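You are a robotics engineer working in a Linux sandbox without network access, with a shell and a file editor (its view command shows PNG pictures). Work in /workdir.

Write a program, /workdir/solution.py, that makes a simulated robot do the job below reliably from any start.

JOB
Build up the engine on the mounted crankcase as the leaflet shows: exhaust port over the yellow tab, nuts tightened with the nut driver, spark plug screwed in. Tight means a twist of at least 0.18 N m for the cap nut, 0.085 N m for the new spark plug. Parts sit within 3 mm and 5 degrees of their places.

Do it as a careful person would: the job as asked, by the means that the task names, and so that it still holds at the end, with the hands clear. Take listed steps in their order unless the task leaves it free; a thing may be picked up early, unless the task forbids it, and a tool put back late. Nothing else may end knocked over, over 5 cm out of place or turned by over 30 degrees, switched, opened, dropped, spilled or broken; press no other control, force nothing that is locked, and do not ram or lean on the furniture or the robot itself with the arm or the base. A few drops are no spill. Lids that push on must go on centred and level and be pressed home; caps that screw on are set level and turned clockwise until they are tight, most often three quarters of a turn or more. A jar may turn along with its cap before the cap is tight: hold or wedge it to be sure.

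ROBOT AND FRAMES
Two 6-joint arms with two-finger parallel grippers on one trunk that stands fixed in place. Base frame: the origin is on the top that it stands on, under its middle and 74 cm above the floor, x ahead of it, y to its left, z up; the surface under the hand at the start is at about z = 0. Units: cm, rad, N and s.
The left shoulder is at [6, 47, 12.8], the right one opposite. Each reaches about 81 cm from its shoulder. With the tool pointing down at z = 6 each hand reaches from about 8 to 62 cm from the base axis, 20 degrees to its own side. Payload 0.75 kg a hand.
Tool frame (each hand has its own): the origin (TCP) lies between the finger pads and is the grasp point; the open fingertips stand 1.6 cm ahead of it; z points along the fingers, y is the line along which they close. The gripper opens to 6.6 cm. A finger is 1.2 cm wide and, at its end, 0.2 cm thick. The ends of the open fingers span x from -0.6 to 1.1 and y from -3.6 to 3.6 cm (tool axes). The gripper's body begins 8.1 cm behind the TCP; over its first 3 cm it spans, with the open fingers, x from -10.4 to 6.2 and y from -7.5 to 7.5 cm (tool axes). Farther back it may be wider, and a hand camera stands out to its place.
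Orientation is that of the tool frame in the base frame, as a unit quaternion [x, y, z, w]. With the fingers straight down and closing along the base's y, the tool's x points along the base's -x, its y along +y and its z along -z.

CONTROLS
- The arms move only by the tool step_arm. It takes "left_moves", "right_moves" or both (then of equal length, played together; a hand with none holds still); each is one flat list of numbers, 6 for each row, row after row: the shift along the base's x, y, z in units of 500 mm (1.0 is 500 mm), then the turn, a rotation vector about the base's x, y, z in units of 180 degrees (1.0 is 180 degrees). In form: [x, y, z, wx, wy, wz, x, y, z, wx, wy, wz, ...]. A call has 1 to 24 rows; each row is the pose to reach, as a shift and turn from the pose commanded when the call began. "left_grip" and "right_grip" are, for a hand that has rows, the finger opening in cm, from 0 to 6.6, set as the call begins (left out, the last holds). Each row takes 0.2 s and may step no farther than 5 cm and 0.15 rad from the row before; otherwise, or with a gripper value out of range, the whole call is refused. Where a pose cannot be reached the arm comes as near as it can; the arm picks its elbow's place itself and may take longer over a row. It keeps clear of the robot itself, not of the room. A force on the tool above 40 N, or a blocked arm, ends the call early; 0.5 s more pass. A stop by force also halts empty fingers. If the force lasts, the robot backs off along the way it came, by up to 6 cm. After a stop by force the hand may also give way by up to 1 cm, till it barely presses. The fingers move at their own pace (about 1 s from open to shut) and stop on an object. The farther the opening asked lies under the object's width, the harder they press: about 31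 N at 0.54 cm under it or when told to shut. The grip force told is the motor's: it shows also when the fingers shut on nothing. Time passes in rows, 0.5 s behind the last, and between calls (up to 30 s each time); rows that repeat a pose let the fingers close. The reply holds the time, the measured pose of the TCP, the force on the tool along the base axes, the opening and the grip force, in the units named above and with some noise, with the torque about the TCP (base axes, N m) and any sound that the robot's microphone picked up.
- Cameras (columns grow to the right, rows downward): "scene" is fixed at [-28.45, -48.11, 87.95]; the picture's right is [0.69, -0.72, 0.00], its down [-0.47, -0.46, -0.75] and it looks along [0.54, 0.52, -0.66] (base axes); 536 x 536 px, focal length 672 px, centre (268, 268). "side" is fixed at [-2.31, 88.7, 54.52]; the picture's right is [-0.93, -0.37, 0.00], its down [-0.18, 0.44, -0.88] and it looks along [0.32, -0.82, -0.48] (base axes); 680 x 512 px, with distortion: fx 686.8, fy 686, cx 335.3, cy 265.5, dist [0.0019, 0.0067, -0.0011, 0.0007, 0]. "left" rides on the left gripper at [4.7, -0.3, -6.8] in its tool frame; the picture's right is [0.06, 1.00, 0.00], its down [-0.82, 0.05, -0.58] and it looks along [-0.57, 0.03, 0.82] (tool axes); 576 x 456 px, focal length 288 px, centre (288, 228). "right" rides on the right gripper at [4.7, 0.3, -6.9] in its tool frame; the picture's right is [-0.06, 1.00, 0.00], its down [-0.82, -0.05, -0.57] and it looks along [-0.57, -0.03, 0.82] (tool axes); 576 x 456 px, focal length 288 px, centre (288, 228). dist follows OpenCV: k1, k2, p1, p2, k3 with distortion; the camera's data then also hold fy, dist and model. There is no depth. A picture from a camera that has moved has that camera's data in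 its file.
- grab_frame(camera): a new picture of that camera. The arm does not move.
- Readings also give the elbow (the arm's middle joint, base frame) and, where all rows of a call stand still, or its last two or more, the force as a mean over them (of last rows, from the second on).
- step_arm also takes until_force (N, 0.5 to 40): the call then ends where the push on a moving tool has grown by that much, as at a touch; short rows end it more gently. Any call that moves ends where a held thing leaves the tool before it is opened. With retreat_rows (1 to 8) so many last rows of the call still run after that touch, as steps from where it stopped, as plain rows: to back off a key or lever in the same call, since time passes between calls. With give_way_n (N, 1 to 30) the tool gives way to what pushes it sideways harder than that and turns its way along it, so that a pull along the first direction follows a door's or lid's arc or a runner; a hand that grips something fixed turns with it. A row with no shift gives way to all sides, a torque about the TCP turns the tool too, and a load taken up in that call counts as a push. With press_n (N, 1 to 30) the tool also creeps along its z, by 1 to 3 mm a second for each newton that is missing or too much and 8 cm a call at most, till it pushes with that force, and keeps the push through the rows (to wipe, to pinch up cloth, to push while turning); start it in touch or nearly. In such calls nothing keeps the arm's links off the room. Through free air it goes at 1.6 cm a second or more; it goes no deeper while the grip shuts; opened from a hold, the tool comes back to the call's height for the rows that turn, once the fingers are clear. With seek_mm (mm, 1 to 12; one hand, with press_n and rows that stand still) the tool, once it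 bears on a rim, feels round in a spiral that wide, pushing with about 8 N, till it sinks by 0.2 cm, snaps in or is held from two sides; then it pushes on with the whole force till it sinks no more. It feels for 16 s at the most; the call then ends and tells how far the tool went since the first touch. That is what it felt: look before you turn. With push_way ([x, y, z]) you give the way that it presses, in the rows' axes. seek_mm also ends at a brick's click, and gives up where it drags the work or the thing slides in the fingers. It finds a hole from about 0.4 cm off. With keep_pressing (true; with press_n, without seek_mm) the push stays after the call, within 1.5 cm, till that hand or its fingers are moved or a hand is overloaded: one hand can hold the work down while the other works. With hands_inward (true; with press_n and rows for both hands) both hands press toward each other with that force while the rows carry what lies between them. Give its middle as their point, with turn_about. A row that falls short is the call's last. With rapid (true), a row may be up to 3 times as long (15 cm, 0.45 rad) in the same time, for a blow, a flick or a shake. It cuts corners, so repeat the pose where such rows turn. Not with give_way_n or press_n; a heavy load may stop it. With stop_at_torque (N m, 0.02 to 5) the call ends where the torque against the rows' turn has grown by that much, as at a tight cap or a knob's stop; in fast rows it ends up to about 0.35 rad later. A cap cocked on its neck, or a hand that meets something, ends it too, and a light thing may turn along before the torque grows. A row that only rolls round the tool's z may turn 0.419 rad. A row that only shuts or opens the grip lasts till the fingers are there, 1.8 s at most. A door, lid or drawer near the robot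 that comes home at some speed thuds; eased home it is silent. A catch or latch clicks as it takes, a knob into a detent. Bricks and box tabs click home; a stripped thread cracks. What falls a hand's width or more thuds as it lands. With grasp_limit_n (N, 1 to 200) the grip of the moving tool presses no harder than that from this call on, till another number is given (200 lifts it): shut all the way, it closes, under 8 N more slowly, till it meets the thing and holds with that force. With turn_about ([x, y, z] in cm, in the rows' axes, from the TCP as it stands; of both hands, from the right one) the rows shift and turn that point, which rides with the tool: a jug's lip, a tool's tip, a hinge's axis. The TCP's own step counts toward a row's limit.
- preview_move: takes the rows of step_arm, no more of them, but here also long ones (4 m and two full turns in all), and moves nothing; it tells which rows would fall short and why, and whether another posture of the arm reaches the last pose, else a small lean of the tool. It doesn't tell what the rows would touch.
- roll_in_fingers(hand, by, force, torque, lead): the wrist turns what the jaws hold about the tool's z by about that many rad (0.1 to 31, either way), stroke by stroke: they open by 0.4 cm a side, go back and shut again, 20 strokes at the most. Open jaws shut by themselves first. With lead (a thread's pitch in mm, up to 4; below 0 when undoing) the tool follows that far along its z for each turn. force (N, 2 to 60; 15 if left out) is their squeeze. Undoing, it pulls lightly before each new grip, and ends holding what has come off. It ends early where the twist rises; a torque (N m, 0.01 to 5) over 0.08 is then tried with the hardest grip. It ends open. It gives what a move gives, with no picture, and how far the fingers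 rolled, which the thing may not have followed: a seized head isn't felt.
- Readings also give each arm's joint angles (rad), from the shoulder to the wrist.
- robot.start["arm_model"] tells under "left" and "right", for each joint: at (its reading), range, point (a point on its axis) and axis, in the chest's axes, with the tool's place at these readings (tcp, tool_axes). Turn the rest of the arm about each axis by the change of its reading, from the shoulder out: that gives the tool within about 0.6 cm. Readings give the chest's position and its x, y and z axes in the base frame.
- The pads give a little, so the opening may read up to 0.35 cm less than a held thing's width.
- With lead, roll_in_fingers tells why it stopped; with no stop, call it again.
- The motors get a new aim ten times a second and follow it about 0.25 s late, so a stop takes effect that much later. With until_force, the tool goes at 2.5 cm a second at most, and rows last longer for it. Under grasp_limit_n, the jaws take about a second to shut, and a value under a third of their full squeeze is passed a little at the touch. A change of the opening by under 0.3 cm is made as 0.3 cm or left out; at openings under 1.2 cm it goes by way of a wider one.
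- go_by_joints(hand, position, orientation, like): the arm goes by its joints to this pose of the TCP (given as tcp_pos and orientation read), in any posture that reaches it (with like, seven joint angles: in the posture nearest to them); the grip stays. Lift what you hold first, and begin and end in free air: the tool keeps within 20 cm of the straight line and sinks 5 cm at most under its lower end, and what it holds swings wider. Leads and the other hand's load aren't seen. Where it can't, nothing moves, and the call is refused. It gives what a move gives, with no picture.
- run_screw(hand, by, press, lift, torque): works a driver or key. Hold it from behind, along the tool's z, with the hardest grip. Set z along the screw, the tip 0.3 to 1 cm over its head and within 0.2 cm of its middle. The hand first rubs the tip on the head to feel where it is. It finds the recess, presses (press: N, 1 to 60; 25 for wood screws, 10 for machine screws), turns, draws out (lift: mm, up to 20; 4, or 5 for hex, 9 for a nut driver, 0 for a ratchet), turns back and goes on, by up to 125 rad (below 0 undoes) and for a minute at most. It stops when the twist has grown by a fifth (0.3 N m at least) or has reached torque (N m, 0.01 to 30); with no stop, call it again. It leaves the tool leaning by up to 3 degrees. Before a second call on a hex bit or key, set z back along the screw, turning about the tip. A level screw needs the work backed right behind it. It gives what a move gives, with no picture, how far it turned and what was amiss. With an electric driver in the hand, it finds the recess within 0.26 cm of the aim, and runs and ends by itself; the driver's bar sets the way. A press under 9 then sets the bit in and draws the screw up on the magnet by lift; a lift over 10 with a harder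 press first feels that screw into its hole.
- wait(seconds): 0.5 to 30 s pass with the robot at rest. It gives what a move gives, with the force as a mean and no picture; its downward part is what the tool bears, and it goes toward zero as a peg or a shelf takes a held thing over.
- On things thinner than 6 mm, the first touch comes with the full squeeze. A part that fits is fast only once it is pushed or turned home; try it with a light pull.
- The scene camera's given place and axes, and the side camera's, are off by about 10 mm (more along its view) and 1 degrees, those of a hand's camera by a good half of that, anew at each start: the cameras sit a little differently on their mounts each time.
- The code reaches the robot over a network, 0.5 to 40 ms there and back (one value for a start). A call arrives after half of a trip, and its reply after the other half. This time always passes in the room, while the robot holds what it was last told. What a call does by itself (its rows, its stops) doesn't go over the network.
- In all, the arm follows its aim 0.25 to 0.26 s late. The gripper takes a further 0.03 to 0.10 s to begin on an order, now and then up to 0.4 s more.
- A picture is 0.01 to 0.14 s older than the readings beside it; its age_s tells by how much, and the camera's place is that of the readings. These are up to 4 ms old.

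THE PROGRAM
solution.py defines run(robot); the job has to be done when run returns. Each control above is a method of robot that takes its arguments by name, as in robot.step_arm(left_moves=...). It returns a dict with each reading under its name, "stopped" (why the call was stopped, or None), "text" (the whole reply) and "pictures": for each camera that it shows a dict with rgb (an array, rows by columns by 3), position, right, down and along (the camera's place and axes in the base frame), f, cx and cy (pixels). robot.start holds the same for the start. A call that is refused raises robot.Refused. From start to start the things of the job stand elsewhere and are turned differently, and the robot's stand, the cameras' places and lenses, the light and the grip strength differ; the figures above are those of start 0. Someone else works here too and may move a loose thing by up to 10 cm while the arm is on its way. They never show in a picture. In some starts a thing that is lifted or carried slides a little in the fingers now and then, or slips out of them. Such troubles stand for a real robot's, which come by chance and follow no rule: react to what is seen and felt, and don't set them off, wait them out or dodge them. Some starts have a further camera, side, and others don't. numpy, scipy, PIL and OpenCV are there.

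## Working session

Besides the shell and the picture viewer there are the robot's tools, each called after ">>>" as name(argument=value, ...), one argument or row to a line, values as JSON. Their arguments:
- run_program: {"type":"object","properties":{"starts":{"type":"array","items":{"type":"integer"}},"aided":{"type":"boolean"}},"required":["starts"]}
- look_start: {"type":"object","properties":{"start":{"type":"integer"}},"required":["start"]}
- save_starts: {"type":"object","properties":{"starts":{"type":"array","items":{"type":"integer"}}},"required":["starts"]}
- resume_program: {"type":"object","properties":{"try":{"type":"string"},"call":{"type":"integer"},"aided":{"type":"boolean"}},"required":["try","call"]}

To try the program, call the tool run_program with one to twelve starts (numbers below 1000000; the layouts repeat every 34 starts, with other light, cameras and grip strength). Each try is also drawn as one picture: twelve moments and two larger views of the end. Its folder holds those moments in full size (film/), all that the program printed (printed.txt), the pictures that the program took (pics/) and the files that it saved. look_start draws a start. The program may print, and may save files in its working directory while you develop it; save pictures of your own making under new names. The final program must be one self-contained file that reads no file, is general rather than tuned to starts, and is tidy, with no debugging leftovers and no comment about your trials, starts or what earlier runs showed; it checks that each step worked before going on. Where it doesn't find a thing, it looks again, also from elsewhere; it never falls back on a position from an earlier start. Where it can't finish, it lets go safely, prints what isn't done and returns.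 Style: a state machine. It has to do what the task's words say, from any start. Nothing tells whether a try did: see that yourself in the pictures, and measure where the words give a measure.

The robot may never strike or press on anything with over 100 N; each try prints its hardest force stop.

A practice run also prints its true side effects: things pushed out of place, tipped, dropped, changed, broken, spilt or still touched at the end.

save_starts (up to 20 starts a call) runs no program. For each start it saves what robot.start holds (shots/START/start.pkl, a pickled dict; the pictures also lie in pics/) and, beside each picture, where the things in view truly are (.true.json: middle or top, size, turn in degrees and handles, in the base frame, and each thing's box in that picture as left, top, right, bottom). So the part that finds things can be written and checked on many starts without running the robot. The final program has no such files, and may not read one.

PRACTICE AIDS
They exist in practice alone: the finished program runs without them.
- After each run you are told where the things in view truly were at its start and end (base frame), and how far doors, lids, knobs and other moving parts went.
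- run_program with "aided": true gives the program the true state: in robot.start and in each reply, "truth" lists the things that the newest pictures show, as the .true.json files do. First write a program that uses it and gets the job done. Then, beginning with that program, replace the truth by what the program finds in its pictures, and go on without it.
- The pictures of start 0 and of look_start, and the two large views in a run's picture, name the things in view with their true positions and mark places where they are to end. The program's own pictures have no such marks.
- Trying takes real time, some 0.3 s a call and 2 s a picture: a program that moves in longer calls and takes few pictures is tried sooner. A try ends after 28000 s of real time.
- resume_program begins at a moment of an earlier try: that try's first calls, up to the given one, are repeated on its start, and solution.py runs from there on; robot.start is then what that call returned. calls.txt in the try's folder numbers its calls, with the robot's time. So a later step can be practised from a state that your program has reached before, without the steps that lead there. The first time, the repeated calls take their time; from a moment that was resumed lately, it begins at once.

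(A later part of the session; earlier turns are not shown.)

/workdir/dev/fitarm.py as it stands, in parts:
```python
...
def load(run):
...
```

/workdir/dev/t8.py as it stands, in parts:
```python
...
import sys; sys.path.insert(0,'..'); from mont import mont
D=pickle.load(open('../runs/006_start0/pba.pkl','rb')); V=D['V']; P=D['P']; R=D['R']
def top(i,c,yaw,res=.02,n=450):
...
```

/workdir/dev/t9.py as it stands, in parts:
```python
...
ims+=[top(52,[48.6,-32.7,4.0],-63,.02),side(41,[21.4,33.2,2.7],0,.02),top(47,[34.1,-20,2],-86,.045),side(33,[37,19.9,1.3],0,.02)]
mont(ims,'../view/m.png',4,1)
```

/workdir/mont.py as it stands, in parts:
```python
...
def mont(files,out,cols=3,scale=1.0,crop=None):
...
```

```bash
cd /workdir; ls -la . dev runs view | head -150; cat dev/kin.py
```

```text
.:
total 40
drwxr-xr-x  8 agent agent 4096 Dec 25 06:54 .
drwxr-xr-x 22 root  root  4096 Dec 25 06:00 ..
drwxr-xr-x  3 agent agent 4096 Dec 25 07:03 dev
-rw-r--r--  1 agent agent  808 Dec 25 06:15 mont.py
drwxr-xr-x  2 agent agent 4096 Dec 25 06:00 pics
drwxr-xr-x 11 agent agent 4096 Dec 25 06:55 runs
drwxr-xr-x 36 agent agent 4096 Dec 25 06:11 shots
-rw-r--r--  1 agent agent 1517 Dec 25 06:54 solution.py
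drwxr-xr-x  3 agent agent 4096 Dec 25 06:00 start0
drwxr-xr-x  2 agent agent 4096 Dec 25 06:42 view

dev:
total 84
drwxr-xr-x 3 agent agent 4096 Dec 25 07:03 .
drwxr-xr-x 8 agent agent 4096 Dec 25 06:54 ..
drwxr-xr-x 2 agent agent 4096 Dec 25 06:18 __pycache__
-rw-r--r-- 1 agent agent 2593 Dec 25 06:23 ba.py
-rw-r--r-- 1 agent agent 2933 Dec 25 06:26 ba2.py
-rw-r--r-- 1 agent agent 3050 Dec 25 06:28 fitarm.py
-rw-r--r-- 1 agent agent 3310 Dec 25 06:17 kin.py
-rw-r--r-- 1 agent agent 5632 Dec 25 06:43 pba.py
-rw-r--r-- 1 agent agent  952 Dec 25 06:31 rect.py
-rw-r--r-- 1 agent agent  683 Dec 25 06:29 t1.py
-rw-r--r-- 1 agent agent  627 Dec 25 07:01 t10.py
-rw-r--r-- 1 agent agent 1929 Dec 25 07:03 t11.py
-rw-r--r-- 1 agent agent  844 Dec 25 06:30 t2.py
-rw-r--r-- 1 agent agent  342 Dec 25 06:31 t3.py
-rw-r--r-- 1 agent agent  855 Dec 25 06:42 t4.py
-rw-r--r-- 1 agent agent  520 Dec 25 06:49 t5.py
-rw-r--r-- 1 agent agent 2794 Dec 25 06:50 t6.py
-rw-r--r-- 1 agent agent  568 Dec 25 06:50 t7.py
-rw-r--r-- 1 agent agent  776 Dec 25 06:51 t8.py
-rw-r--r-- 1 agent agent  448 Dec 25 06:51 t9.py

runs:
total 44
drwxr-xr-x 11 agent agent 4096 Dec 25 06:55 .
drwxr-xr-x  8 agent agent 4096 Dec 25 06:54 ..
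drwxr-xr-x  3 agent agent 4096 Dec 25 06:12 003_start3
drwxr-xr-x  4 agent agent 4096 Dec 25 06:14 004_start0
drwxr-xr-x  4 agent agent 4096 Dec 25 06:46 005_start0
drwxr-xr-x  4 agent agent 4096 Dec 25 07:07 005_start12
drwxr-xr-x  4 agent agent 4096 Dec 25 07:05 005_start3
drwxr-xr-x  4 agent agent 4096 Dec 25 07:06 005_start7
drwxr-xr-x  4 agent agent 4096 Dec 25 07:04 006_start0
drwxr-xr-x  4 agent agent 4096 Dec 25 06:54 007_start0
drwxr-xr-x  4 agent agent 4096 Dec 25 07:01 008_start0

view:
total 18936
drwxr-xr-x 2 agent agent    4096 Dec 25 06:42 .
drwxr-xr-x 8 agent agent    4096 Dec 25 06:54 ..
-rw-r--r-- 1 agent agent  957042 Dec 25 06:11 leaf.png
-rw-r--r-- 1 agent agent 2753200 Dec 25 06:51 m.png
-rw-r--r-- 1 agent agent 3612270 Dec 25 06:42 m2.png
-rw-r--r-- 1 agent agent 4253938 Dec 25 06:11 scenes0.png
-rw-r--r-- 1 agent agent 4285854 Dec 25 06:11 scenes1.png
-rw-r--r-- 1 agent agent 3506308 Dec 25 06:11 scenes2.png
import numpy as np, time, pickle
from scipy.spatial.transform import Rotation as Rot
def Rz(a): c,s=np.cos(a),np.sin(a); return np.array([[c,-s,0],[s,c,0],[0,0,1.]])
def Ry(a): c,s=np.cos(a),np.sin(a); return np.array([[c,0,s],[0,1.,0],[-s,0,c]])
def Rx(a): c,s=np.cos(a),np.sin(a); return np.array([[1.,0,0],[0,c,-s],[0,s,c]])
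UP=np.hypot(30,6); OFF=np.arctan2(6,30); FORE=30.; HAND=19.97
LO=np.array([-3.054,-1.815,0.035,-3.054,-1.8326,-3.054]); HI=np.array([3.054,1.2217,3.1067,3.054,2.199,3.054])
def sgn(side): return -1 if side=='left' else 1
def shoulder(side): return np.array([6,-47*sgn(side),12.8])
def fk(side,q):
    s=sgn(side); A=Rz(s*q[0])
    w=shoulder(side)+A@(UP*np.array([np.sin(q[1]+OFF),0,np.cos(q[1]+OFF)])+FORE*np.array([np.sin(q[1]+q[2]),0,np.cos(q[1]+q[2])]))
    R=A@Ry(q[1]+q[2])@Rz(s*q[3])@Ry(q[4])@Rz(s*q[5])
    return w+HAND*R[:,2],R
def ik(side,p,R,near=None):
    s=sgn(side); w=p-HAND*R[:,2]-shoulder(side)
    a=np.arctan2(w[1],w[0]); r=np.hypot(w[0],w[1]); d=np.hypot(r,w[2])
    c=(d*d-UP*UP-FORE*FORE)/(2*UP*FORE)
    if abs(c)>1: return None
    e=np.arccos(c); u=np.arctan2(r,w[2])-np.arctan2(FORE*np.sin(e),UP+FORE*c)
    M=(Rz(a)@Ry(u+e)).T@R
    q=np.array([s*a,u-OFF,e+OFF,s*np.arctan2(M[1,2],M[0,2]),np.arccos(np.clip(M[2,2],-1,1)),s*np.arctan2(M[2,1],-M[2,0])])
    return q
def ok(q,m=0.05): return q is not None and np.all(q>LO+m) and np.all(q<HI-m) and q[2]>0.4
def q6(o,side): return np.array(o[side+'_joint angles'])[[0,1,3,4,5,6]]
def down(yaw=0,pitch=0,roll=0):
    return Rz(np.radians(yaw))@Ry(np.radians(pitch))@Rx(np.radians(roll))@Ry(np.pi)
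def rv(R): return Rot.from_matrix(R).as_rotvec()
def ex(w): return Rot.from_rotvec(w).as_matrix()
def meas(o,side): return np.array(o[side+'_tcp_pos']),Rot.from_quat(o[side+'_orientation']).as_matrix()
class Arm:
    def __init__(s, robot, side, log):
        s.r=robot; s.side=side; s.log=log
        s.p,s.R=meas(robot.start,side); s.o=robot.start
    def rows(s,p,R,hold=2,v=3.5,wmax=0.14):
        d=np.array(p,float)-s.p; w=rv(R@s.R.T)
        n=max(1,int(np.ceil(max(np.linalg.norm(d)/v,np.linalg.norm(w)/wmax))))
        n=min(n,24)
        rows=[np.r_[d*k/n/50,w*k/n/np.pi] for k in range(1,n+1)]
        good=all(ok(ik(s.side,s.p+d*k/n,ex(w*k/n)@s.R)) for k in range(1,n+1))
        return rows+[rows[-1]]*min(hold,24-n),good
    def go(s,p,R=None,grip=None,hold=2,v=3.5,quiet=False,**kw):
        R=s.R if R is None else R
        p=np.array(p,float)
        rows,good=s.rows(p,R,hold,v)
        if not good:
            print('unreachable',s.side,p); return None
        a={s.side+'_moves':[float(x) for r in rows for x in r]}
        if grip is not None: a[s.side+'_grip']=grip
        t=time.time()
        o=s.r.step_arm(**a,**kw)
        s.p=p; s.R=R; s.o=o
        s.log.append(dict(kind='move',side=s.side,p=p,R=R,o=o))
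        if o['stopped']: s.p,s.R=meas(o,s.side)
        if not quiet or o['stopped']: print('go',s.side,np.round(p,2),'->',o[s.side+'_tcp_pos'],o[s.side+'_wrist_force'],o['stopped'],'t',o['time'],round(time.time()-t,2))
        return o
    def snap(s,cam=None,tag=None):
        o=s.r.grab_frame(camera=cam or s.side)
        s.log.append(dict(kind='pic',side=s.side,cam=cam or s.side,pic=o['pictures'][cam or s.side],o=s.o,truth=o.get('truth'),tag=tag))
        return o
```

```bash
cd /workdir; cat dev/pba.py; cat dev/rect.py; cat dev/t6.py; cat mont.py
```

```text
import sys
from kin import *
import cv2
from fitarm import frames, grav
from ba import campose, finger_mask
from ba2 import skew
C0=np.array([287.5,227.5]); F=288.
NP=16
def campose_model(side,q,y,mount):
    tau=grav(side,q); qq=q+y[:6]; qq[1:5]+=y[12:16]*tau[1:5]
    Pj,Aj,p,Rt=frames(side,qq)
    P=p+Rt@(mount[0]+y[6:9]); R=Rt@ex(y[9:12])@mount[1]
    G=np.zeros((6,NP)); G[:3,:6]=np.cross(Aj,P-Pj).T; G[3:,:6]=Aj.T; G[:3,6:9]=Rt; G[3:,9:12]=Rt; G[:,12:16]=G[:,1:5]*tau[1:5]
    return P,R,G
def tracks(V):
    bf=cv2.BFMatcher(); K=np.array([[288,0,287.5],[0,288,227.5],[0,0,1.]]); par={}
    def find(a):
        while par.setdefault(a,a)!=a: par[a]=par[par[a]]; a=par[a]
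        return a
    for i in range(len(V)):
        for j in range(i):
            a,b=V[i],V[j]
            m=[x for x,y in bf.knnMatch(a['d'],b['d'],k=2) if x.distance<0.75*y.distance]
            if len(m)<12: continue
            ia=np.array([x.queryIdx for x in m]); ib=np.array([x.trainIdx for x in m])
            E,inl=cv2.findEssentialMat(a['uv'][ia],b['uv'][ib],K,cv2.RANSAC,0.999,0.8,300)
            if inl is None or inl.sum()<10: continue
            for u,v in zip(ia[inl.ravel()>0],ib[inl.ravel()>0]): par[find((i,u))]=find((j,v))
    tr={}
    for a in list(par): tr.setdefault(find(a),[]).append(a)
    return [t for t in tr.values() if len(set(i for i,_ in t))==len(t)]
def calibrate(V,mount,tr,verbose=True):
    y=np.zeros((2,NP)); X=[];obs=[];green=[]
    for t in tr:
        A=np.zeros((3,3));b=np.zeros(3)
        for i,u in t:
            d=V[i]['R']@np.r_[(V[i]['uv'][u]-C0)/F,1]; d/=np.linalg.norm(d)
            M=np.eye(3)-np.outer(d,d); A+=M; b+=M@V[i]['p']
        if np.linalg.eigvalsh(A)[0]<0.015: continue
        x=np.linalg.solve(A,b)
        if not(-8<x[2]<30): continue
        for i,u in t: obs.append((i,len(X),*V[i]['uv'][u]))
        X.append(x); green.append(all(V[i]['green'][u] for i,u in t))
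    X=np.array(X);obs=np.array(obs);green=np.array(green)
    ci=obs[:,0].astype(int); pi=obs[:,1].astype(int); uv=obs[:,2:]; m=len(X)
    sd=np.r_[np.radians([1,.7,.7,3,3,3]),[.6]*3,np.radians([.5]*3),np.radians([.1,.15,.5,.5])]
    for it in range(25):
        sc=max(0.6,20*0.7**it)
        P=[];R=[];G=[]
        for v in V:
            k=int(v['cam']=='right'); a,b,g=campose_model(v['cam'],v['q'],y[k],mount[v['cam']])
            GG=np.zeros((6,2*NP)); GG[:,k*NP:(k+1)*NP]=g; P.append(a);R.append(b);G.append(GG)
        P,R,G=map(np.array,(P,R,G))
        d=X[pi]-P[ci]; Rt=R[ci].transpose(0,2,1); c=np.einsum('nij,nj->ni',Rt,d); xy=c[:,:2]/c[:,2:]
        r=F*xy+C0-uv
        J=np.zeros((len(c),2,3)); J[:,0,0]=J[:,1,1]=F/c[:,2]; J[:,:,2]=-F*xy/c[:,2:]
        w=np.sqrt(1/(1+(r**2).sum(1)/sc**2)**(1 if it<12 else 2))*(c[:,2]>1)/0.5
        JX=J@Rt*w[:,None,None]; JC=np.concatenate([-JX,JX@skew(d)],2)@G[ci]; rw=r*w[:,None]
        Hx=np.tile(np.eye(3)*1e-3,(m,1,1)); np.add.at(Hx,pi,JX.transpose(0,2,1)@JX)
        gx=np.zeros((m,3)); np.add.at(gx,pi,np.einsum('nij,ni->nj',JX,rw))
        wz=green/(0.03**2)/(1+(X[:,2]/(sc*.25))**2)**2*min(1,(0.6/sc)**2); Hx[:,2,2]+=wz; gx[:,2]+=wz*X[:,2]
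        W=np.zeros((m,2*NP,3)); np.add.at(W,pi,JC.transpose(0,2,1)@JX)
        A=JC.reshape(-1,2*NP); wp=np.tile(1/sd**2,2); Hi=np.linalg.inv(Hx); WH=W@Hi
        H=A.T@A+np.diag(wp)-np.einsum('mij,mkj->ik',WH,W); g=A.T@rw.ravel()+wp*y.ravel()-np.einsum('mij,mj->i',WH,gx)
        dy=-np.linalg.solve(H,g); y+=dy.reshape(2,-1); X-=np.einsum('mij,mj->mi',Hi,gx+np.einsum('mij,i->mj',W,dy))
    e=np.linalg.norm(r,axis=1); s=np.sqrt(np.diag(np.linalg.inv(H))).reshape(2,-1)
    if verbose:
        print('pts',m,'obs',len(e),'green',green.sum(),(np.abs(X[green,2])<.1).sum(),'median',np.median(e).round(3),'inl',(e<1).mean().round(2))
        for a in (*y,*s): print('   off',np.degrees(a[:6]),'mount',a[6:9],np.degrees(a[9:12]),'sag',np.degrees(a[12:]))
    return y,P,R,X
def prep(log,tags=None):
    V=[e for e in log if e['kind']=='pic' and e['cam'] in('left','right') and (tags is None or e.get('tag') in tags)]
    masks={s:finger_mask([e['pic'] for e in V if e['cam']==s]) for s in('left','right')}
    sift=cv2.SIFT_create(contrastThreshold=0.008,enable_precise_upscale=True); mount={}
    for e in V:
        rgb=e['pic']['rgb']; g=cv2.cvtColor(rgb,cv2.COLOR_RGB2GRAY)
        k,d=sift.detectAndCompute(g,1-masks[e['cam']])
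        e['uv']=np.array([x.pt for x in k]); e['d']=d; e['p'],e['R']=campose(e['pic'])
        f=cv2.GaussianBlur(rgb.astype(np.float32),(0,0),1)+1; gm=((f[...,1]/f[...,0]>1.06)&(f[...,1]/f[...,0]<1.7)&(f[...,1]/f[...,2]>1.04)&(f[...,1]>50)).astype(np.uint8)
        dt=cv2.distanceTransform(gm,cv2.DIST_L2,3); e['green']=np.array([dt[int(x.pt[1]),int(x.pt[0])]>1.5*x.size+2 for x in k])
    for side in('left','right'):
        T=[(meas(v['o'],side),v) for v in V if v['cam']==side]
        mount[side]=(np.mean([R.T@(v['p']-p) for (p,R),v in T],0),Rot.from_matrix([R.T@v['R'] for (p,R),v in T]).mean().as_matrix())
    for v in V:
        mp,mR=mount[v['cam']]; R=v['R']@mR.T; v['q']=ik(v['cam'],v['p']-R@mp,R)
    return V,mount
if __name__=='__main__':
  np.set_printoptions(suppress=True,linewidth=220,precision=2)
  for run in sys.argv[1:]:
    log=pickle.load(open(run+'/log.pkl','rb')); V,mount=prep(log)
    tr=tracks(V); y,P,R,X=calibrate(V,mount,tr)
    pickle.dump(dict(y=y,P=P,R=R,mount=mount,V=[dict(rgb=v['pic']['rgb'],cam=v['cam'],tag=v.get('tag'),q=v['q'],o=v['o']) for v in V]),open(run+'/pba.pkl','wb'))
    S=[v for v in V if v['cam']=='left'][:7]+[v for v in V if v['cam']=='right'][:7]
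    t=time.time(); calibrate(S,mount,tracks(S)); print(time.time()-t)
from kin import *
import cv2
def project(P,R,X):
    c=(X-P)@R; return c[...,:2]/c[...,2:]*288+[287.5,227.5]
def rectify(rgb,P,R,o,ex_,ey_,w,h,res):
    u,v=np.meshgrid((np.arange(w)-w/2+.5)*res,(np.arange(h)-h/2+.5)*res)
    X=np.array(o)+u[...,None]*np.array(ex_)+v[...,None]*np.array(ey_)
    uv=project(P,R,X).astype(np.float32)
    return cv2.remap(rgb,uv[...,0],uv[...,1],cv2.INTER_CUBIC)
def grid(im,res,step=1.0):
    h,w=im.shape[:2]; o=im.copy()
    for k in range(-40,41):
        x=int(round(w/2-.5+k*step/res)); y=int(round(h/2-.5+k*step/res)); c=(255,0,0) if k%5==0 else (0,255,255)
        cv2.line(o,(x,0),(x,h),c,1); cv2.line(o,(0,y),(w,y),c,1)
    return cv2.addWeighted(im,.7,o,.3,0)
def views(run):
    D=pickle.load(open(run+'/ba3.pkl','rb')); log=pickle.load(open(run+'/log.pkl','rb'))
    V=[e for e in log if e['kind']=='pic' and e['cam'] in('left','right')]
    return [(e['pic']['rgb'],P,R) for e,P,R in zip(V,D['P'],D['R'])]
from rect import *
from scipy.optimize import least_squares
from scipy.ndimage import map_coordinates
np.set_printoptions(suppress=True,linewidth=220,precision=3)
data=[];mounts=[]
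for run in ['006_start0','005_start3','005_start7','005_start12']:
    D=pickle.load(open(f'../runs/{run}/pba.pkl','rb'))
    for k,side in enumerate(('left','right')):
        V=[v for v in D['V'] if v['cam']==side]; y=D['y'][k]; mp,mR=D['mount'][side]
        mounts.append((mp+y[6:9],ex(y[9:12])@mR))
        g=np.median([v['rgb'].mean(2) for v in V if v['o'][side+'_width']>6.5],0)
        data.append((len(mounts)-1,np.mean([v['o'][side+'_width'] for v in V if v['o'][side+'_width']>6.5]),g))
        for v in V:
            if v['tag']=='finger' and v['o'][side+'_width']<6: data.append((len(mounts)-1,v['o'][side+'_width'],v['rgb'].mean(2)))
print([round(d[1],2) for d in data])
def segs(s,w):
    xa,xb,zt,dl,t,k1,k2,k3,k4,ws=s; out=[]
    for m in(1,-1):
        y=w/2+dl; A=np.array([xa,m*y,zt]);B=np.array([xb,m*y,zt]);A2=np.array([xa,m*(y+t),zt])
        d1=np.array([k1,m*k2,-1]); d2=np.array([-k3,m*k4,-1])
        out+=[(A2+.15*d1,A2+3.0*d1,m,30),(B+(A-B)*.2,A+(B-A)*.15,m,12),(B+4.5*d2,B+.2*d2,m,30),(A+(A2-A)*.3,A+(A2-A)*.7,m,2)]
    return out
def mt(x,i):
    d=x[10+6*i:16+6*i]; Q=Rz(d[5]); return Q@(mounts[i][0]+d[:3]),Q@ex([d[3],d[4],0])@mounts[i][1]
x=np.r_[.6,-.6,1.6,0,.15,.33,.4,.33,.07,1,np.zeros(6*len(mounts))]
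for rng in (14,10,6,3,2,2):
    obs=[]
    for i,w,g in data:
        P,R=mt(x,i)
        for k,(a,b,m,n) in enumerate(segs(x[:10],w)):
            if w<1 and k%4 in(1,2): continue
            if k%4==3 and rng>3: continue
            uv=project(P,R,np.linspace(a,b,n)); t=uv[-1]-uv[0]; t/=np.linalg.norm(t); nr=np.array([t[1],-t[0]])*m
            s=np.arange(-rng-1,rng+1.01,.25); pts=uv[:,None]+s[None,:,None]*nr
            pr=map_coordinates(g,[pts[...,1],pts[...,0]],order=1,mode='nearest'); d=pr[:,4:]-pr[:,:-4]; j=np.clip(d.argmax(1),2,d.shape[1]-3)
            r=np.arange(n); y0,y1,y2=d[r,j-2],d[r,j],d[r,j+2]; off=s[2:-2][j]+.5*np.clip(.5*(y0-y2)/(y0-2*y1+y2-1e-6),-1,1)
            good=(y1>12)&(uv[:,0]>5)&(uv[:,0]<570)&(uv[:,1]<450)
            obs.append((i,w,k,(uv+off[:,None]*nr)[good]))
    def res(x):
        out=[]
        for i,w,k,e in obs:
            a,b,m,n=segs(x[:10],w)[k]; uv=project(*mt(x,i),np.array([a,b])); t=uv[1]-uv[0]; t/=np.linalg.norm(t)
            out.append((e-uv[0])@[t[1],-t[0]])
        return np.r_[np.concatenate(out),(x[10:].reshape(-1,6)/[.1,.1,.1,.003,.003,.02]).ravel()*1.5]
    r=least_squares(res,x,loss='soft_l1',f_scale=.5,max_nfev=15); x=r.x
    print(rng,x[:10],np.median(np.abs(r.fun)))
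print(np.c_[x[10:].reshape(-1,6)[:,:3],np.degrees(x[10:].reshape(-1,6)[:,3:])])
for i in range(len(mounts)): print(mt(x,i)[0])
import sys, glob, numpy as np, cv2
def mont(files,out,cols=3,scale=1.0,crop=None):
    ims=[]
    for f in files:
        im=cv2.imread(f) if isinstance(f,str) else f
        if crop: im=im[crop[1]:crop[3],crop[0]:crop[2]]
        im=cv2.resize(im,None,fx=scale,fy=scale,interpolation=cv2.INTER_CUBIC)
        if isinstance(f,str): cv2.putText(im,f.split('/')[-1][:-4],(3,15),0,0.5,(0,0,255),1)
        ims.append(im)
    h=max(i.shape[0] for i in ims); w=max(i.shape[1] for i in ims)
    ims=[cv2.copyMakeBorder(i,0,h-i.shape[0],0,w-i.shape[1],0) for i in ims]
    while len(ims)%cols: ims.append(np.zeros_like(ims[0]))
    cv2.imwrite(out,np.vstack([np.hstack(ims[r:r+cols]) for r in range(0,len(ims),cols)]))
if __name__=='__main__':
    mont(sys.argv[4:],sys.argv[1],int(sys.argv[2]),float(sys.argv[3]))
```

View /workdir/start0/pics/000_scene.png

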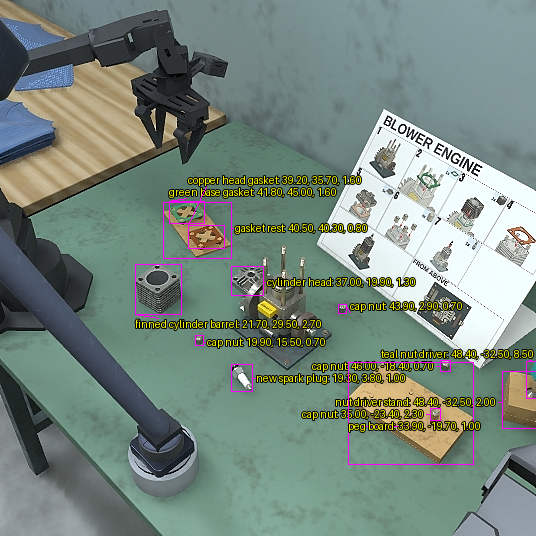

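View /workdir/view/m2.png

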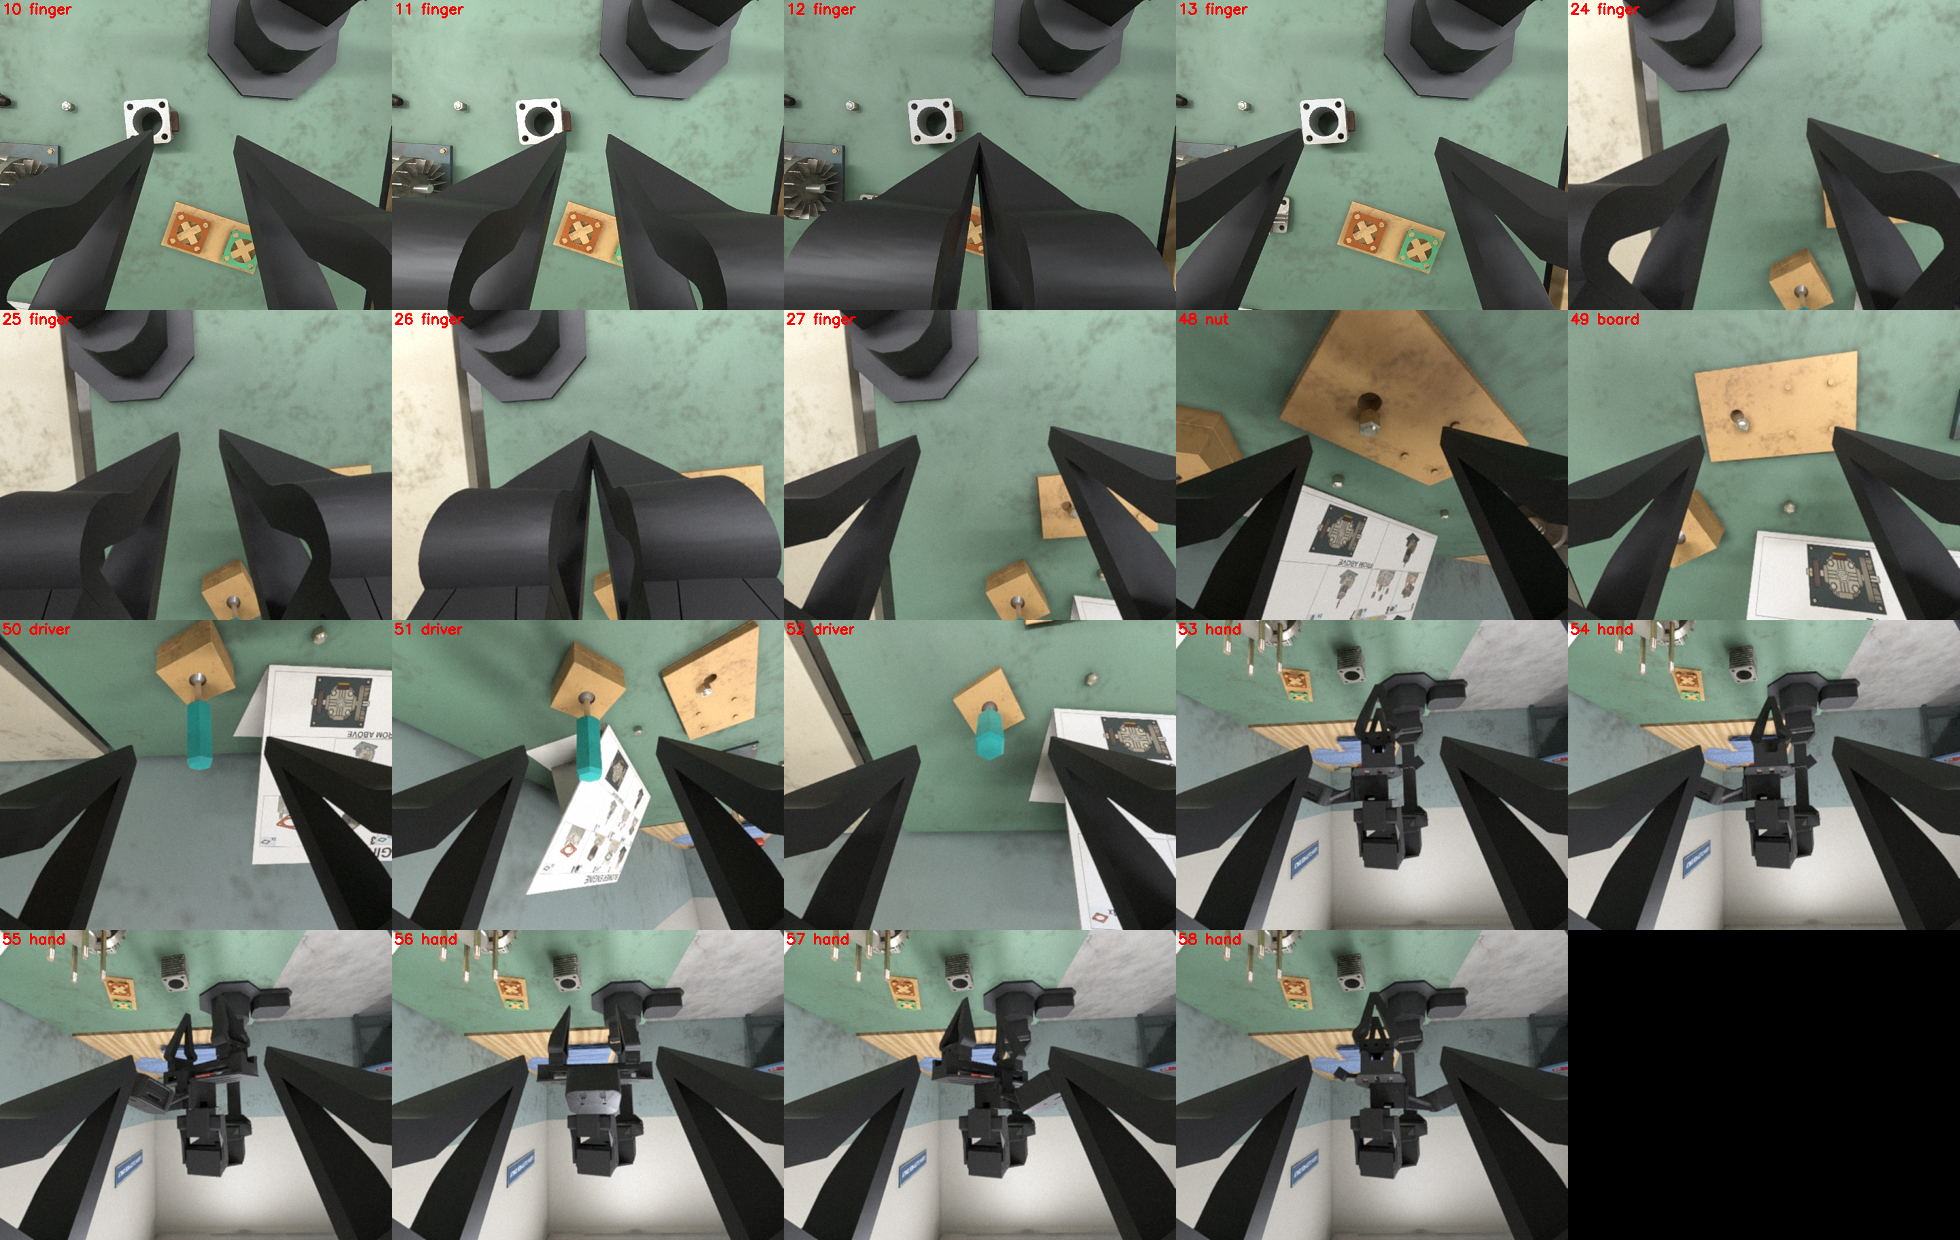

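```bash
cd /workdir; cat dev/fitarm.py dev/ba.py| head -120; cat dev/t11.py; python3 -c "
import json,glob
for f in sorted(glob.glob('shots/0/pics/*scene*true.json'))[:1]: print(open(f).read()[:2500])
"
```

```text
import sys; sys.path.insert(0,'/workdir/dev')
from kin import *
from scipy.optimize import least_squares
np.set_printoptions(suppress=True,linewidth=220,precision=2)
def frames(side,q):
    s=sgn(side); A=Rz(s*q[0]); sh=shoulder(side)
    el=sh+A@(UP*np.array([np.sin(q[1]+OFF),0,np.cos(q[1]+OFF)]))
    F=A@Ry(q[1]+q[2]); w=el+FORE*F[:,2]; G=F@Rz(s*q[3]); R=G@Ry(q[4])@Rz(s*q[5])
    return np.array([sh,sh,el,w,w,w]),np.array([[0,0,s],A[:,1],A[:,1],s*F[:,2],G[:,1],s*R[:,2]]),w+HAND*R[:,2],R
def grav(side,q):
    P,A,t,R=frames(side,q)
    M=[(0.8,P[1]+0.68*(P[2]-P[1]),1),(0.32,P[2]+0.35*(P[3]-P[2]),2),(0.41,P[2]+0.85*(P[3]-P[2]),3),(0.12,P[3]+4.6*R[:,2],4),(0.75,P[3]+R@np.array([-1.0,0,9.]),5)]
    tau=np.zeros(6)
    for m,c,j in M:
        for k in range(j+1): tau[k]+=A[k]@np.cross(c-P[k],[0,0,-9.81*m])/100
    return tau
def load(run):
    D=pickle.load(open(run+'/ba.pkl','rb')); V=D['V']
    log=pickle.load(open(run+'/log.pkl','rb'))
    mount={}
    for side in('left','right'):
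        T=[(meas(v['o'],side),v) for v in V if v['cam']==side]
        mount[side]=(np.mean([R.T@(v['p']-p) for (p,R),v in T],0),Rot.from_matrix([R.T@v['R'] for (p,R),v in T]).mean().as_matrix())
    prev={}
    dq=[]
    for e in log:
        if e['kind']=='move':
            q=q6(e['o'],e['side']); last=q-prev.get(e['side'],q); prev[e['side']]=q; qc=ik(e['side'],e['p'],e['R'])
        elif e['cam']!='scene': dq.append((last,qc-q))
    for v,d in zip(V,dq):
        mp,mR=mount[v['cam']]; R=v['R']@mR.T; v['q']=ik(v['cam'],v['p']-R@mp,R); v['tau']=grav(v['cam'],v['q']); v['dq'],v['lag']=d
    return D,mount
def fit(D,mount,feat,nf):
    V=D['V']
    def res(x,raw=False):
        Q=ex(x[:3]); out=[]
        for v,P,R,c in zip(V,D['P'],D['R'],D['cnt']):
            y=x[7:].reshape(2,-1)[int(v['cam']=='right')]
            q=v['q']+y[6:12]+feat(v,y[12:])
            p,Rt=fk(v['cam'],q); mp,mR=mount[v['cam']]
            cp=p+Rt@(mp+y[:3]); cR=Rt@ex(y[3:6])@mR
            Pw=Q@(P-[25,0,0])*(1+x[6])+[25,0,0]+x[3:6]
            out.append(np.r_[cp-Pw,rv(cR@(Q@R).T)*40]*(1 if raw else min(1,c/80)))
        if raw: return np.array(out)
        y=x[7:].reshape(2,-1)
        return np.r_[np.ravel(out),(y[:,:3]/0.4*.03).ravel(),(y[:,3:6]/0.008*.03).ravel(),(y[:,6:]/0.03*.03).ravel()]
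    r=least_squares(res,np.zeros(7+2*(12+nf)),loss='soft_l1',f_scale=0.1)
    e=res(r.x,True); print('  rms',np.sqrt(np.median(e**2,0))*1.48*np.r_[10,10,10,[57.3/40]*3],'mm/deg gauge',np.degrees(r.x[:3]),r.x[3:6],r.x[6]*100)
    for y in r.x[7:].reshape(2,-1): print('     mount',y[:3],np.degrees(y[3:6]),'off',np.degrees(y[6:12]),'x',np.degrees(y[12:]))
    return r.x,e
if __name__=='__main__':
  for run in sys.argv[1:]:
    D,mount=load(run); print(run)
    fit(D,mount,lambda v,y:0,0)
    fit(D,mount,lambda v,y:np.r_[0,y[:4]*v['tau'][1:5],0],4)
    fit(D,mount,lambda v,y:np.r_[0,y[:4]*v['tau'][1:5],0]+y[4:10]*np.sign(v['dq']),10)
    fit(D,mount,lambda v,y:np.r_[0,y[:4]*v['tau'][1:5],0]+y[4:10]*np.r_[np.sign(v['dq'][0]),np.tanh(v['tau'][1:]/.05)],10)
import sys; sys.path.insert(0,'/workdir/dev')
from kin import *
import cv2
from scipy.optimize import least_squares
from scipy.sparse import lil_matrix
def campose(c): 
    R=np.array([c['right'],c['down'],c['along']]).T
    u,_,vt=np.linalg.svd(R); return np.array(c['position'],float),u@vt
def finger_mask(pics):
    g=np.median(np.array([cv2.cvtColor(p['rgb'],cv2.COLOR_RGB2GRAY) for p in pics]),0)
    m=(g<75).astype(np.uint8); return cv2.dilate(m,np.ones((13,13),np.uint8))
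def build(run):
    log=pickle.load(open(run+'/log.pkl','rb'))
    V=[e for e in log if e['kind']=='pic' and e['cam'] in('left','right')]
    masks={s:finger_mask([e['pic'] for e in V if e['cam']==s]) for s in('left','right')}
    sift=cv2.SIFT_create(contrastThreshold=0.012,enable_precise_upscale=True)
    for e in V:
        g=cv2.cvtColor(e['pic']['rgb'],cv2.COLOR_RGB2GRAY)
        k,d=sift.detectAndCompute(g,1-masks[e['cam']])
        e['uv']=np.array([x.pt for x in k]); e['d']=d; e['p'],e['R']=campose(e['pic'])
    return V
if __name__=='__main__':
    run=sys.argv[1]; V=build(run); print([len(e['uv']) for e in V])
    bf=cv2.BFMatcher(); K=np.array([[288,0,287.5],[0,288,227.5],[0,0,1.]])
    par={}
    def find(a):
        while par.setdefault(a,a)!=a: par[a]=par[par[a]]; a=par[a]
        return a
    for i in range(len(V)):
        for j in range(i):
            a,b=V[i],V[j]
            m=[x for x,y in bf.knnMatch(a['d'],b['d'],k=2) if x.distance<0.72*y.distance]
            if len(m)<15: continue
            ia=np.array([x.queryIdx for x in m]); ib=np.array([x.trainIdx for x in m])
            E,inl=cv2.findEssentialMat(a['uv'][ia],b['uv'][ib],K,cv2.RANSAC,0.999,0.8)
            if inl is None or inl.sum()<12: continue
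            for u,v in zip(ia[inl.ravel()>0],ib[inl.ravel()>0]): par[find((i,u))]=find((j,v))
    tr={}
    for a in list(par): tr.setdefault(find(a),[]).append(a)
    tr=[t for t in tr.values() if len(set(i for i,_ in t))==len(t) and len(t)>=3]
    X=[];obs=[]
    for t in tr:
        A=np.zeros((3,3));b=np.zeros(3)
        for i,u in t:
            d=V[i]['R']@np.r_[(V[i]['uv'][u]-[287.5,227.5])/288,1]; d/=np.linalg.norm(d)
            M=np.eye(3)-np.outer(d,d); A+=M; b+=M@V[i]['p']
        if np.linalg.eigvalsh(A)[0]<0.02: continue
        x=np.linalg.solve(A,b)
        if not(-6<x[2]<30): continue
        for i,u in t: obs.append((i,len(X),*V[i]['uv'][u]))
        X.append(x)
    X=np.array(X);obs=np.array(obs); print(len(X),len(obs))
    pickle.dump(dict(X=X,obs=obs,V=[{k:e[k] for k in('p','R','o','cam')} for e in V]),open(run+'/tracks.pkl','wb'))
import sys,os
import pba
from pba import *
np.set_printoptions(suppress=True,linewidth=220,precision=2)
fm={'006_start0':[[5.259,-0.275,-6.637],[4.929,0.108,-7.156]],'005_start3':[[5.393,-0.473,-6.834],[5.698,0.212,-7.803]],'005_start7':[[5.266,0.289,-6.775],[4.97,-0.114,-7.314]],'005_start12':[[4.637,-0.396,-6.585],[5.196,0.331,-6.596]]}
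base=pba.campose_model
def ext(side,q,y,mount):
    pba.NP=16; P,R,G=base(side,q,y[:16],mount); pba.NP=NPX
    Pj,Aj,p,Rt=frames(side,q+y[:6]); E=np.zeros((6,NPX-16))
    E[:3,0]=(Pj[2]-Pj[1])/UP; E[:3,1]=(Pj[3]-Pj[2])/FORE; E[:3,2:5]=np.eye(3)
    for k,(a,o) in enumerate([([1,0,0],Pj[0]),([0,1,0],Pj[0])]): E[:3,5+k]=np.cross(a,P-o); E[3:,5+k]=a
    E[:3,7]=Aj[1]
    tau=grav(side,q)
    E[:,8]=G[:,3]*np.tanh(tau[3]/.03); E[:,9]=G[:,5]*tau[5]; E[:,10]=G[:,4]*np.tanh(tau[4]/.03);E[:,11]=G[:,5]*np.tanh(tau[5]/.01)
    d=E@y[16:]; return P+d[:3],ex(d[3:])@R,np.c_[G,E]
src=open('pba.py').read()
for run in fm:
    f=f'../runs/{run}/trk.pkl'
    if not os.path.exists(f):
        V,mount=prep(pickle.load(open(f'../runs/{run}/log.pkl','rb'))); tr=tracks(V)
        pickle.dump(([{k:v[k] for k in('uv','p','R','q','cam','green')} for v in V],mount,tr),open(f,'wb'))
    V,mount,tr=pickle.load(open(f,'rb'))
    tr=[t for t in tr if len(t)>2]
    print(run,'finger',np.array(fm[run][0])-mount['left'][0],np.array(fm[run][1])-mount['right'][0])
    for NPX in (16,28):
        g={}; s=src.split("def prep")[0].replace('range(25)','range(40)').replace('(1 if it<12 else 2)','1').replace('(*y,*s)','y').replace("np.degrees(a[12:]))","np.degrees(a[12:16]),a[16:21],np.degrees(a[21:23]),a[23:24],np.degrees(a[24:]))")
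        if NPX>16: s=s.replace('NP=16','NP=28').replace('np.radians([.1,.15,.5,.5])]','np.radians([.1,.15,.5,.5]),[.2]*5,[.005]*2,.2,.003,.02,.003,.003]')
        exec(s,g)
        if NPX>16: g['campose_model']=ext
        else: pba.NP=16
        g['calibrate'](V,mount,tr)
{"time_s": 0.0, "things": [{"name": "green base gasket", "centre": [41.8, 45.0, 1.6], "size": [5.9, 5.9, 0.2], "yaw": -106.0, "tilt": 0, "foot_top_z": [1.5, 1.7], "box": [169, 201, 204, 223]}, {"name": "finned cylinder barrel", "centre": [21.7, 29.5, 2.7], "size": [6.0, 7.1, 5.4], "yaw": -172.0, "tilt": 0, "foot_top_z": [0.0, 5.4], "box": [135, 264, 181, 314]}, {"name": "copper head gasket", "centre": [39.2, 35.7, 1.6], "size": [5.9, 5.9, 0.2], "yaw": -106.0, "tilt": 0, "foot_top_z": [1.5, 1.7], "box": [188, 225, 224, 248]}, {"name": "cylinder head", "centre": [37.0, 19.9, 1.3], "size": [6.0, 6.0, 2.6], "yaw": -3.0, "tilt": 0, "foot_top_z": [0.0, 2.6], "box": [231, 266, 263, 295]}, {"name": "cap nut", "centre": [19.9, 15.5, 0.7], "size": [1.5, 1.3, 1.5], "yaw": -175.0, "tilt": 0, "foot_top_z": [0.0, 1.5], "box": [195, 335, 203, 345]}, {"name": "cap nut", "centre": [43.9, 2.9, 0.7], "size": [1.5, 1.3, 1.5], "yaw": 83.0, "tilt": 0, "foot_top_z": [0.0, 1.5], "box": [338, 304, 346, 313]}, {"name": "cap nut", "centre": [46.0, -18.4, 0.7], "size": [1.5, 1.3, 1.5], "yaw": -121.0, "tilt": 0, "foot_top_z": [0.0, 1.5], "box": [440, 360, 450, 371]}, {"name": "cap nut", "centre": [35.0, -23.4, 2.3], "size": [1.5, 1.3, 1.5], "yaw": 154.0, "tilt": 0, "foot_top_z": [1.6, 3.1], "box": [430, 408, 440, 420]}, {"name": "new spark plug", "centre": [19.3, 3.8, 1.0], "size": [2.2, 1.9, 5.8], "yaw": -14.0, "tilt": 90, "foot_top_z": [0.0, 1.9], "box": [231, 364, 252, 391]}, {"name": "teal nut driver", "centre": [48.4, -32.5,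 8.5], "size": [3.0, 2.6, 13.8], "yaw": -63.0, "tilt": 0, "foot_top_z": [1.6, 15.4], "box": [526, 361, 536, 398]}, {"name": "gasket rest", "centre": [40.5, 40.3, 0.8], "size": [17.0, 8.0, 1.5], "yaw": -106.0, "tilt": 0, "foot_top_z": [0.0, 1.5], "box": [163, 202, 231, 258]}, {"name": "nut driver stand", "centre": [48.4, -32.5, 2.0], "size": [7.2, 7.2, 4.0], "yaw": -63.0, "tilt": 0, "foot_top_z": [0.0, 4.0], "box": [502, 371, 536, 428]}, {"name": "peg board", "centre": [33.9, -19.7, 1.0], "size": [17.0, 10.0, 2.0], "yaw": -86.0, "tilt": 0, "foot_top_z": [0.0, 2.0], "box": [348, 362, 473, 464]}]}
```

```bash
cd /workdir; cat > /tmp/v.py <<'E'
import sys,pickle; sys.path.insert(0,'/workdir')
from mont import *
D=pickle.load(open('runs/006_start0/pba.pkl','rb'))
ims=[]
for i in [28,29,30,31,32,43,44,33,34,35,37,39,41,45,46,47]:
    im=D['V'][i]['rgb'][...,::-1].copy(); cv2.putText(im,str(i),(3,18),0,.7,(0,0,255),2); ims.append(im[:340,40:536])
mont(ims,'view/m.png',4,1.0)
E
python3 /tmp/v.py
```

```text
(no output)
```

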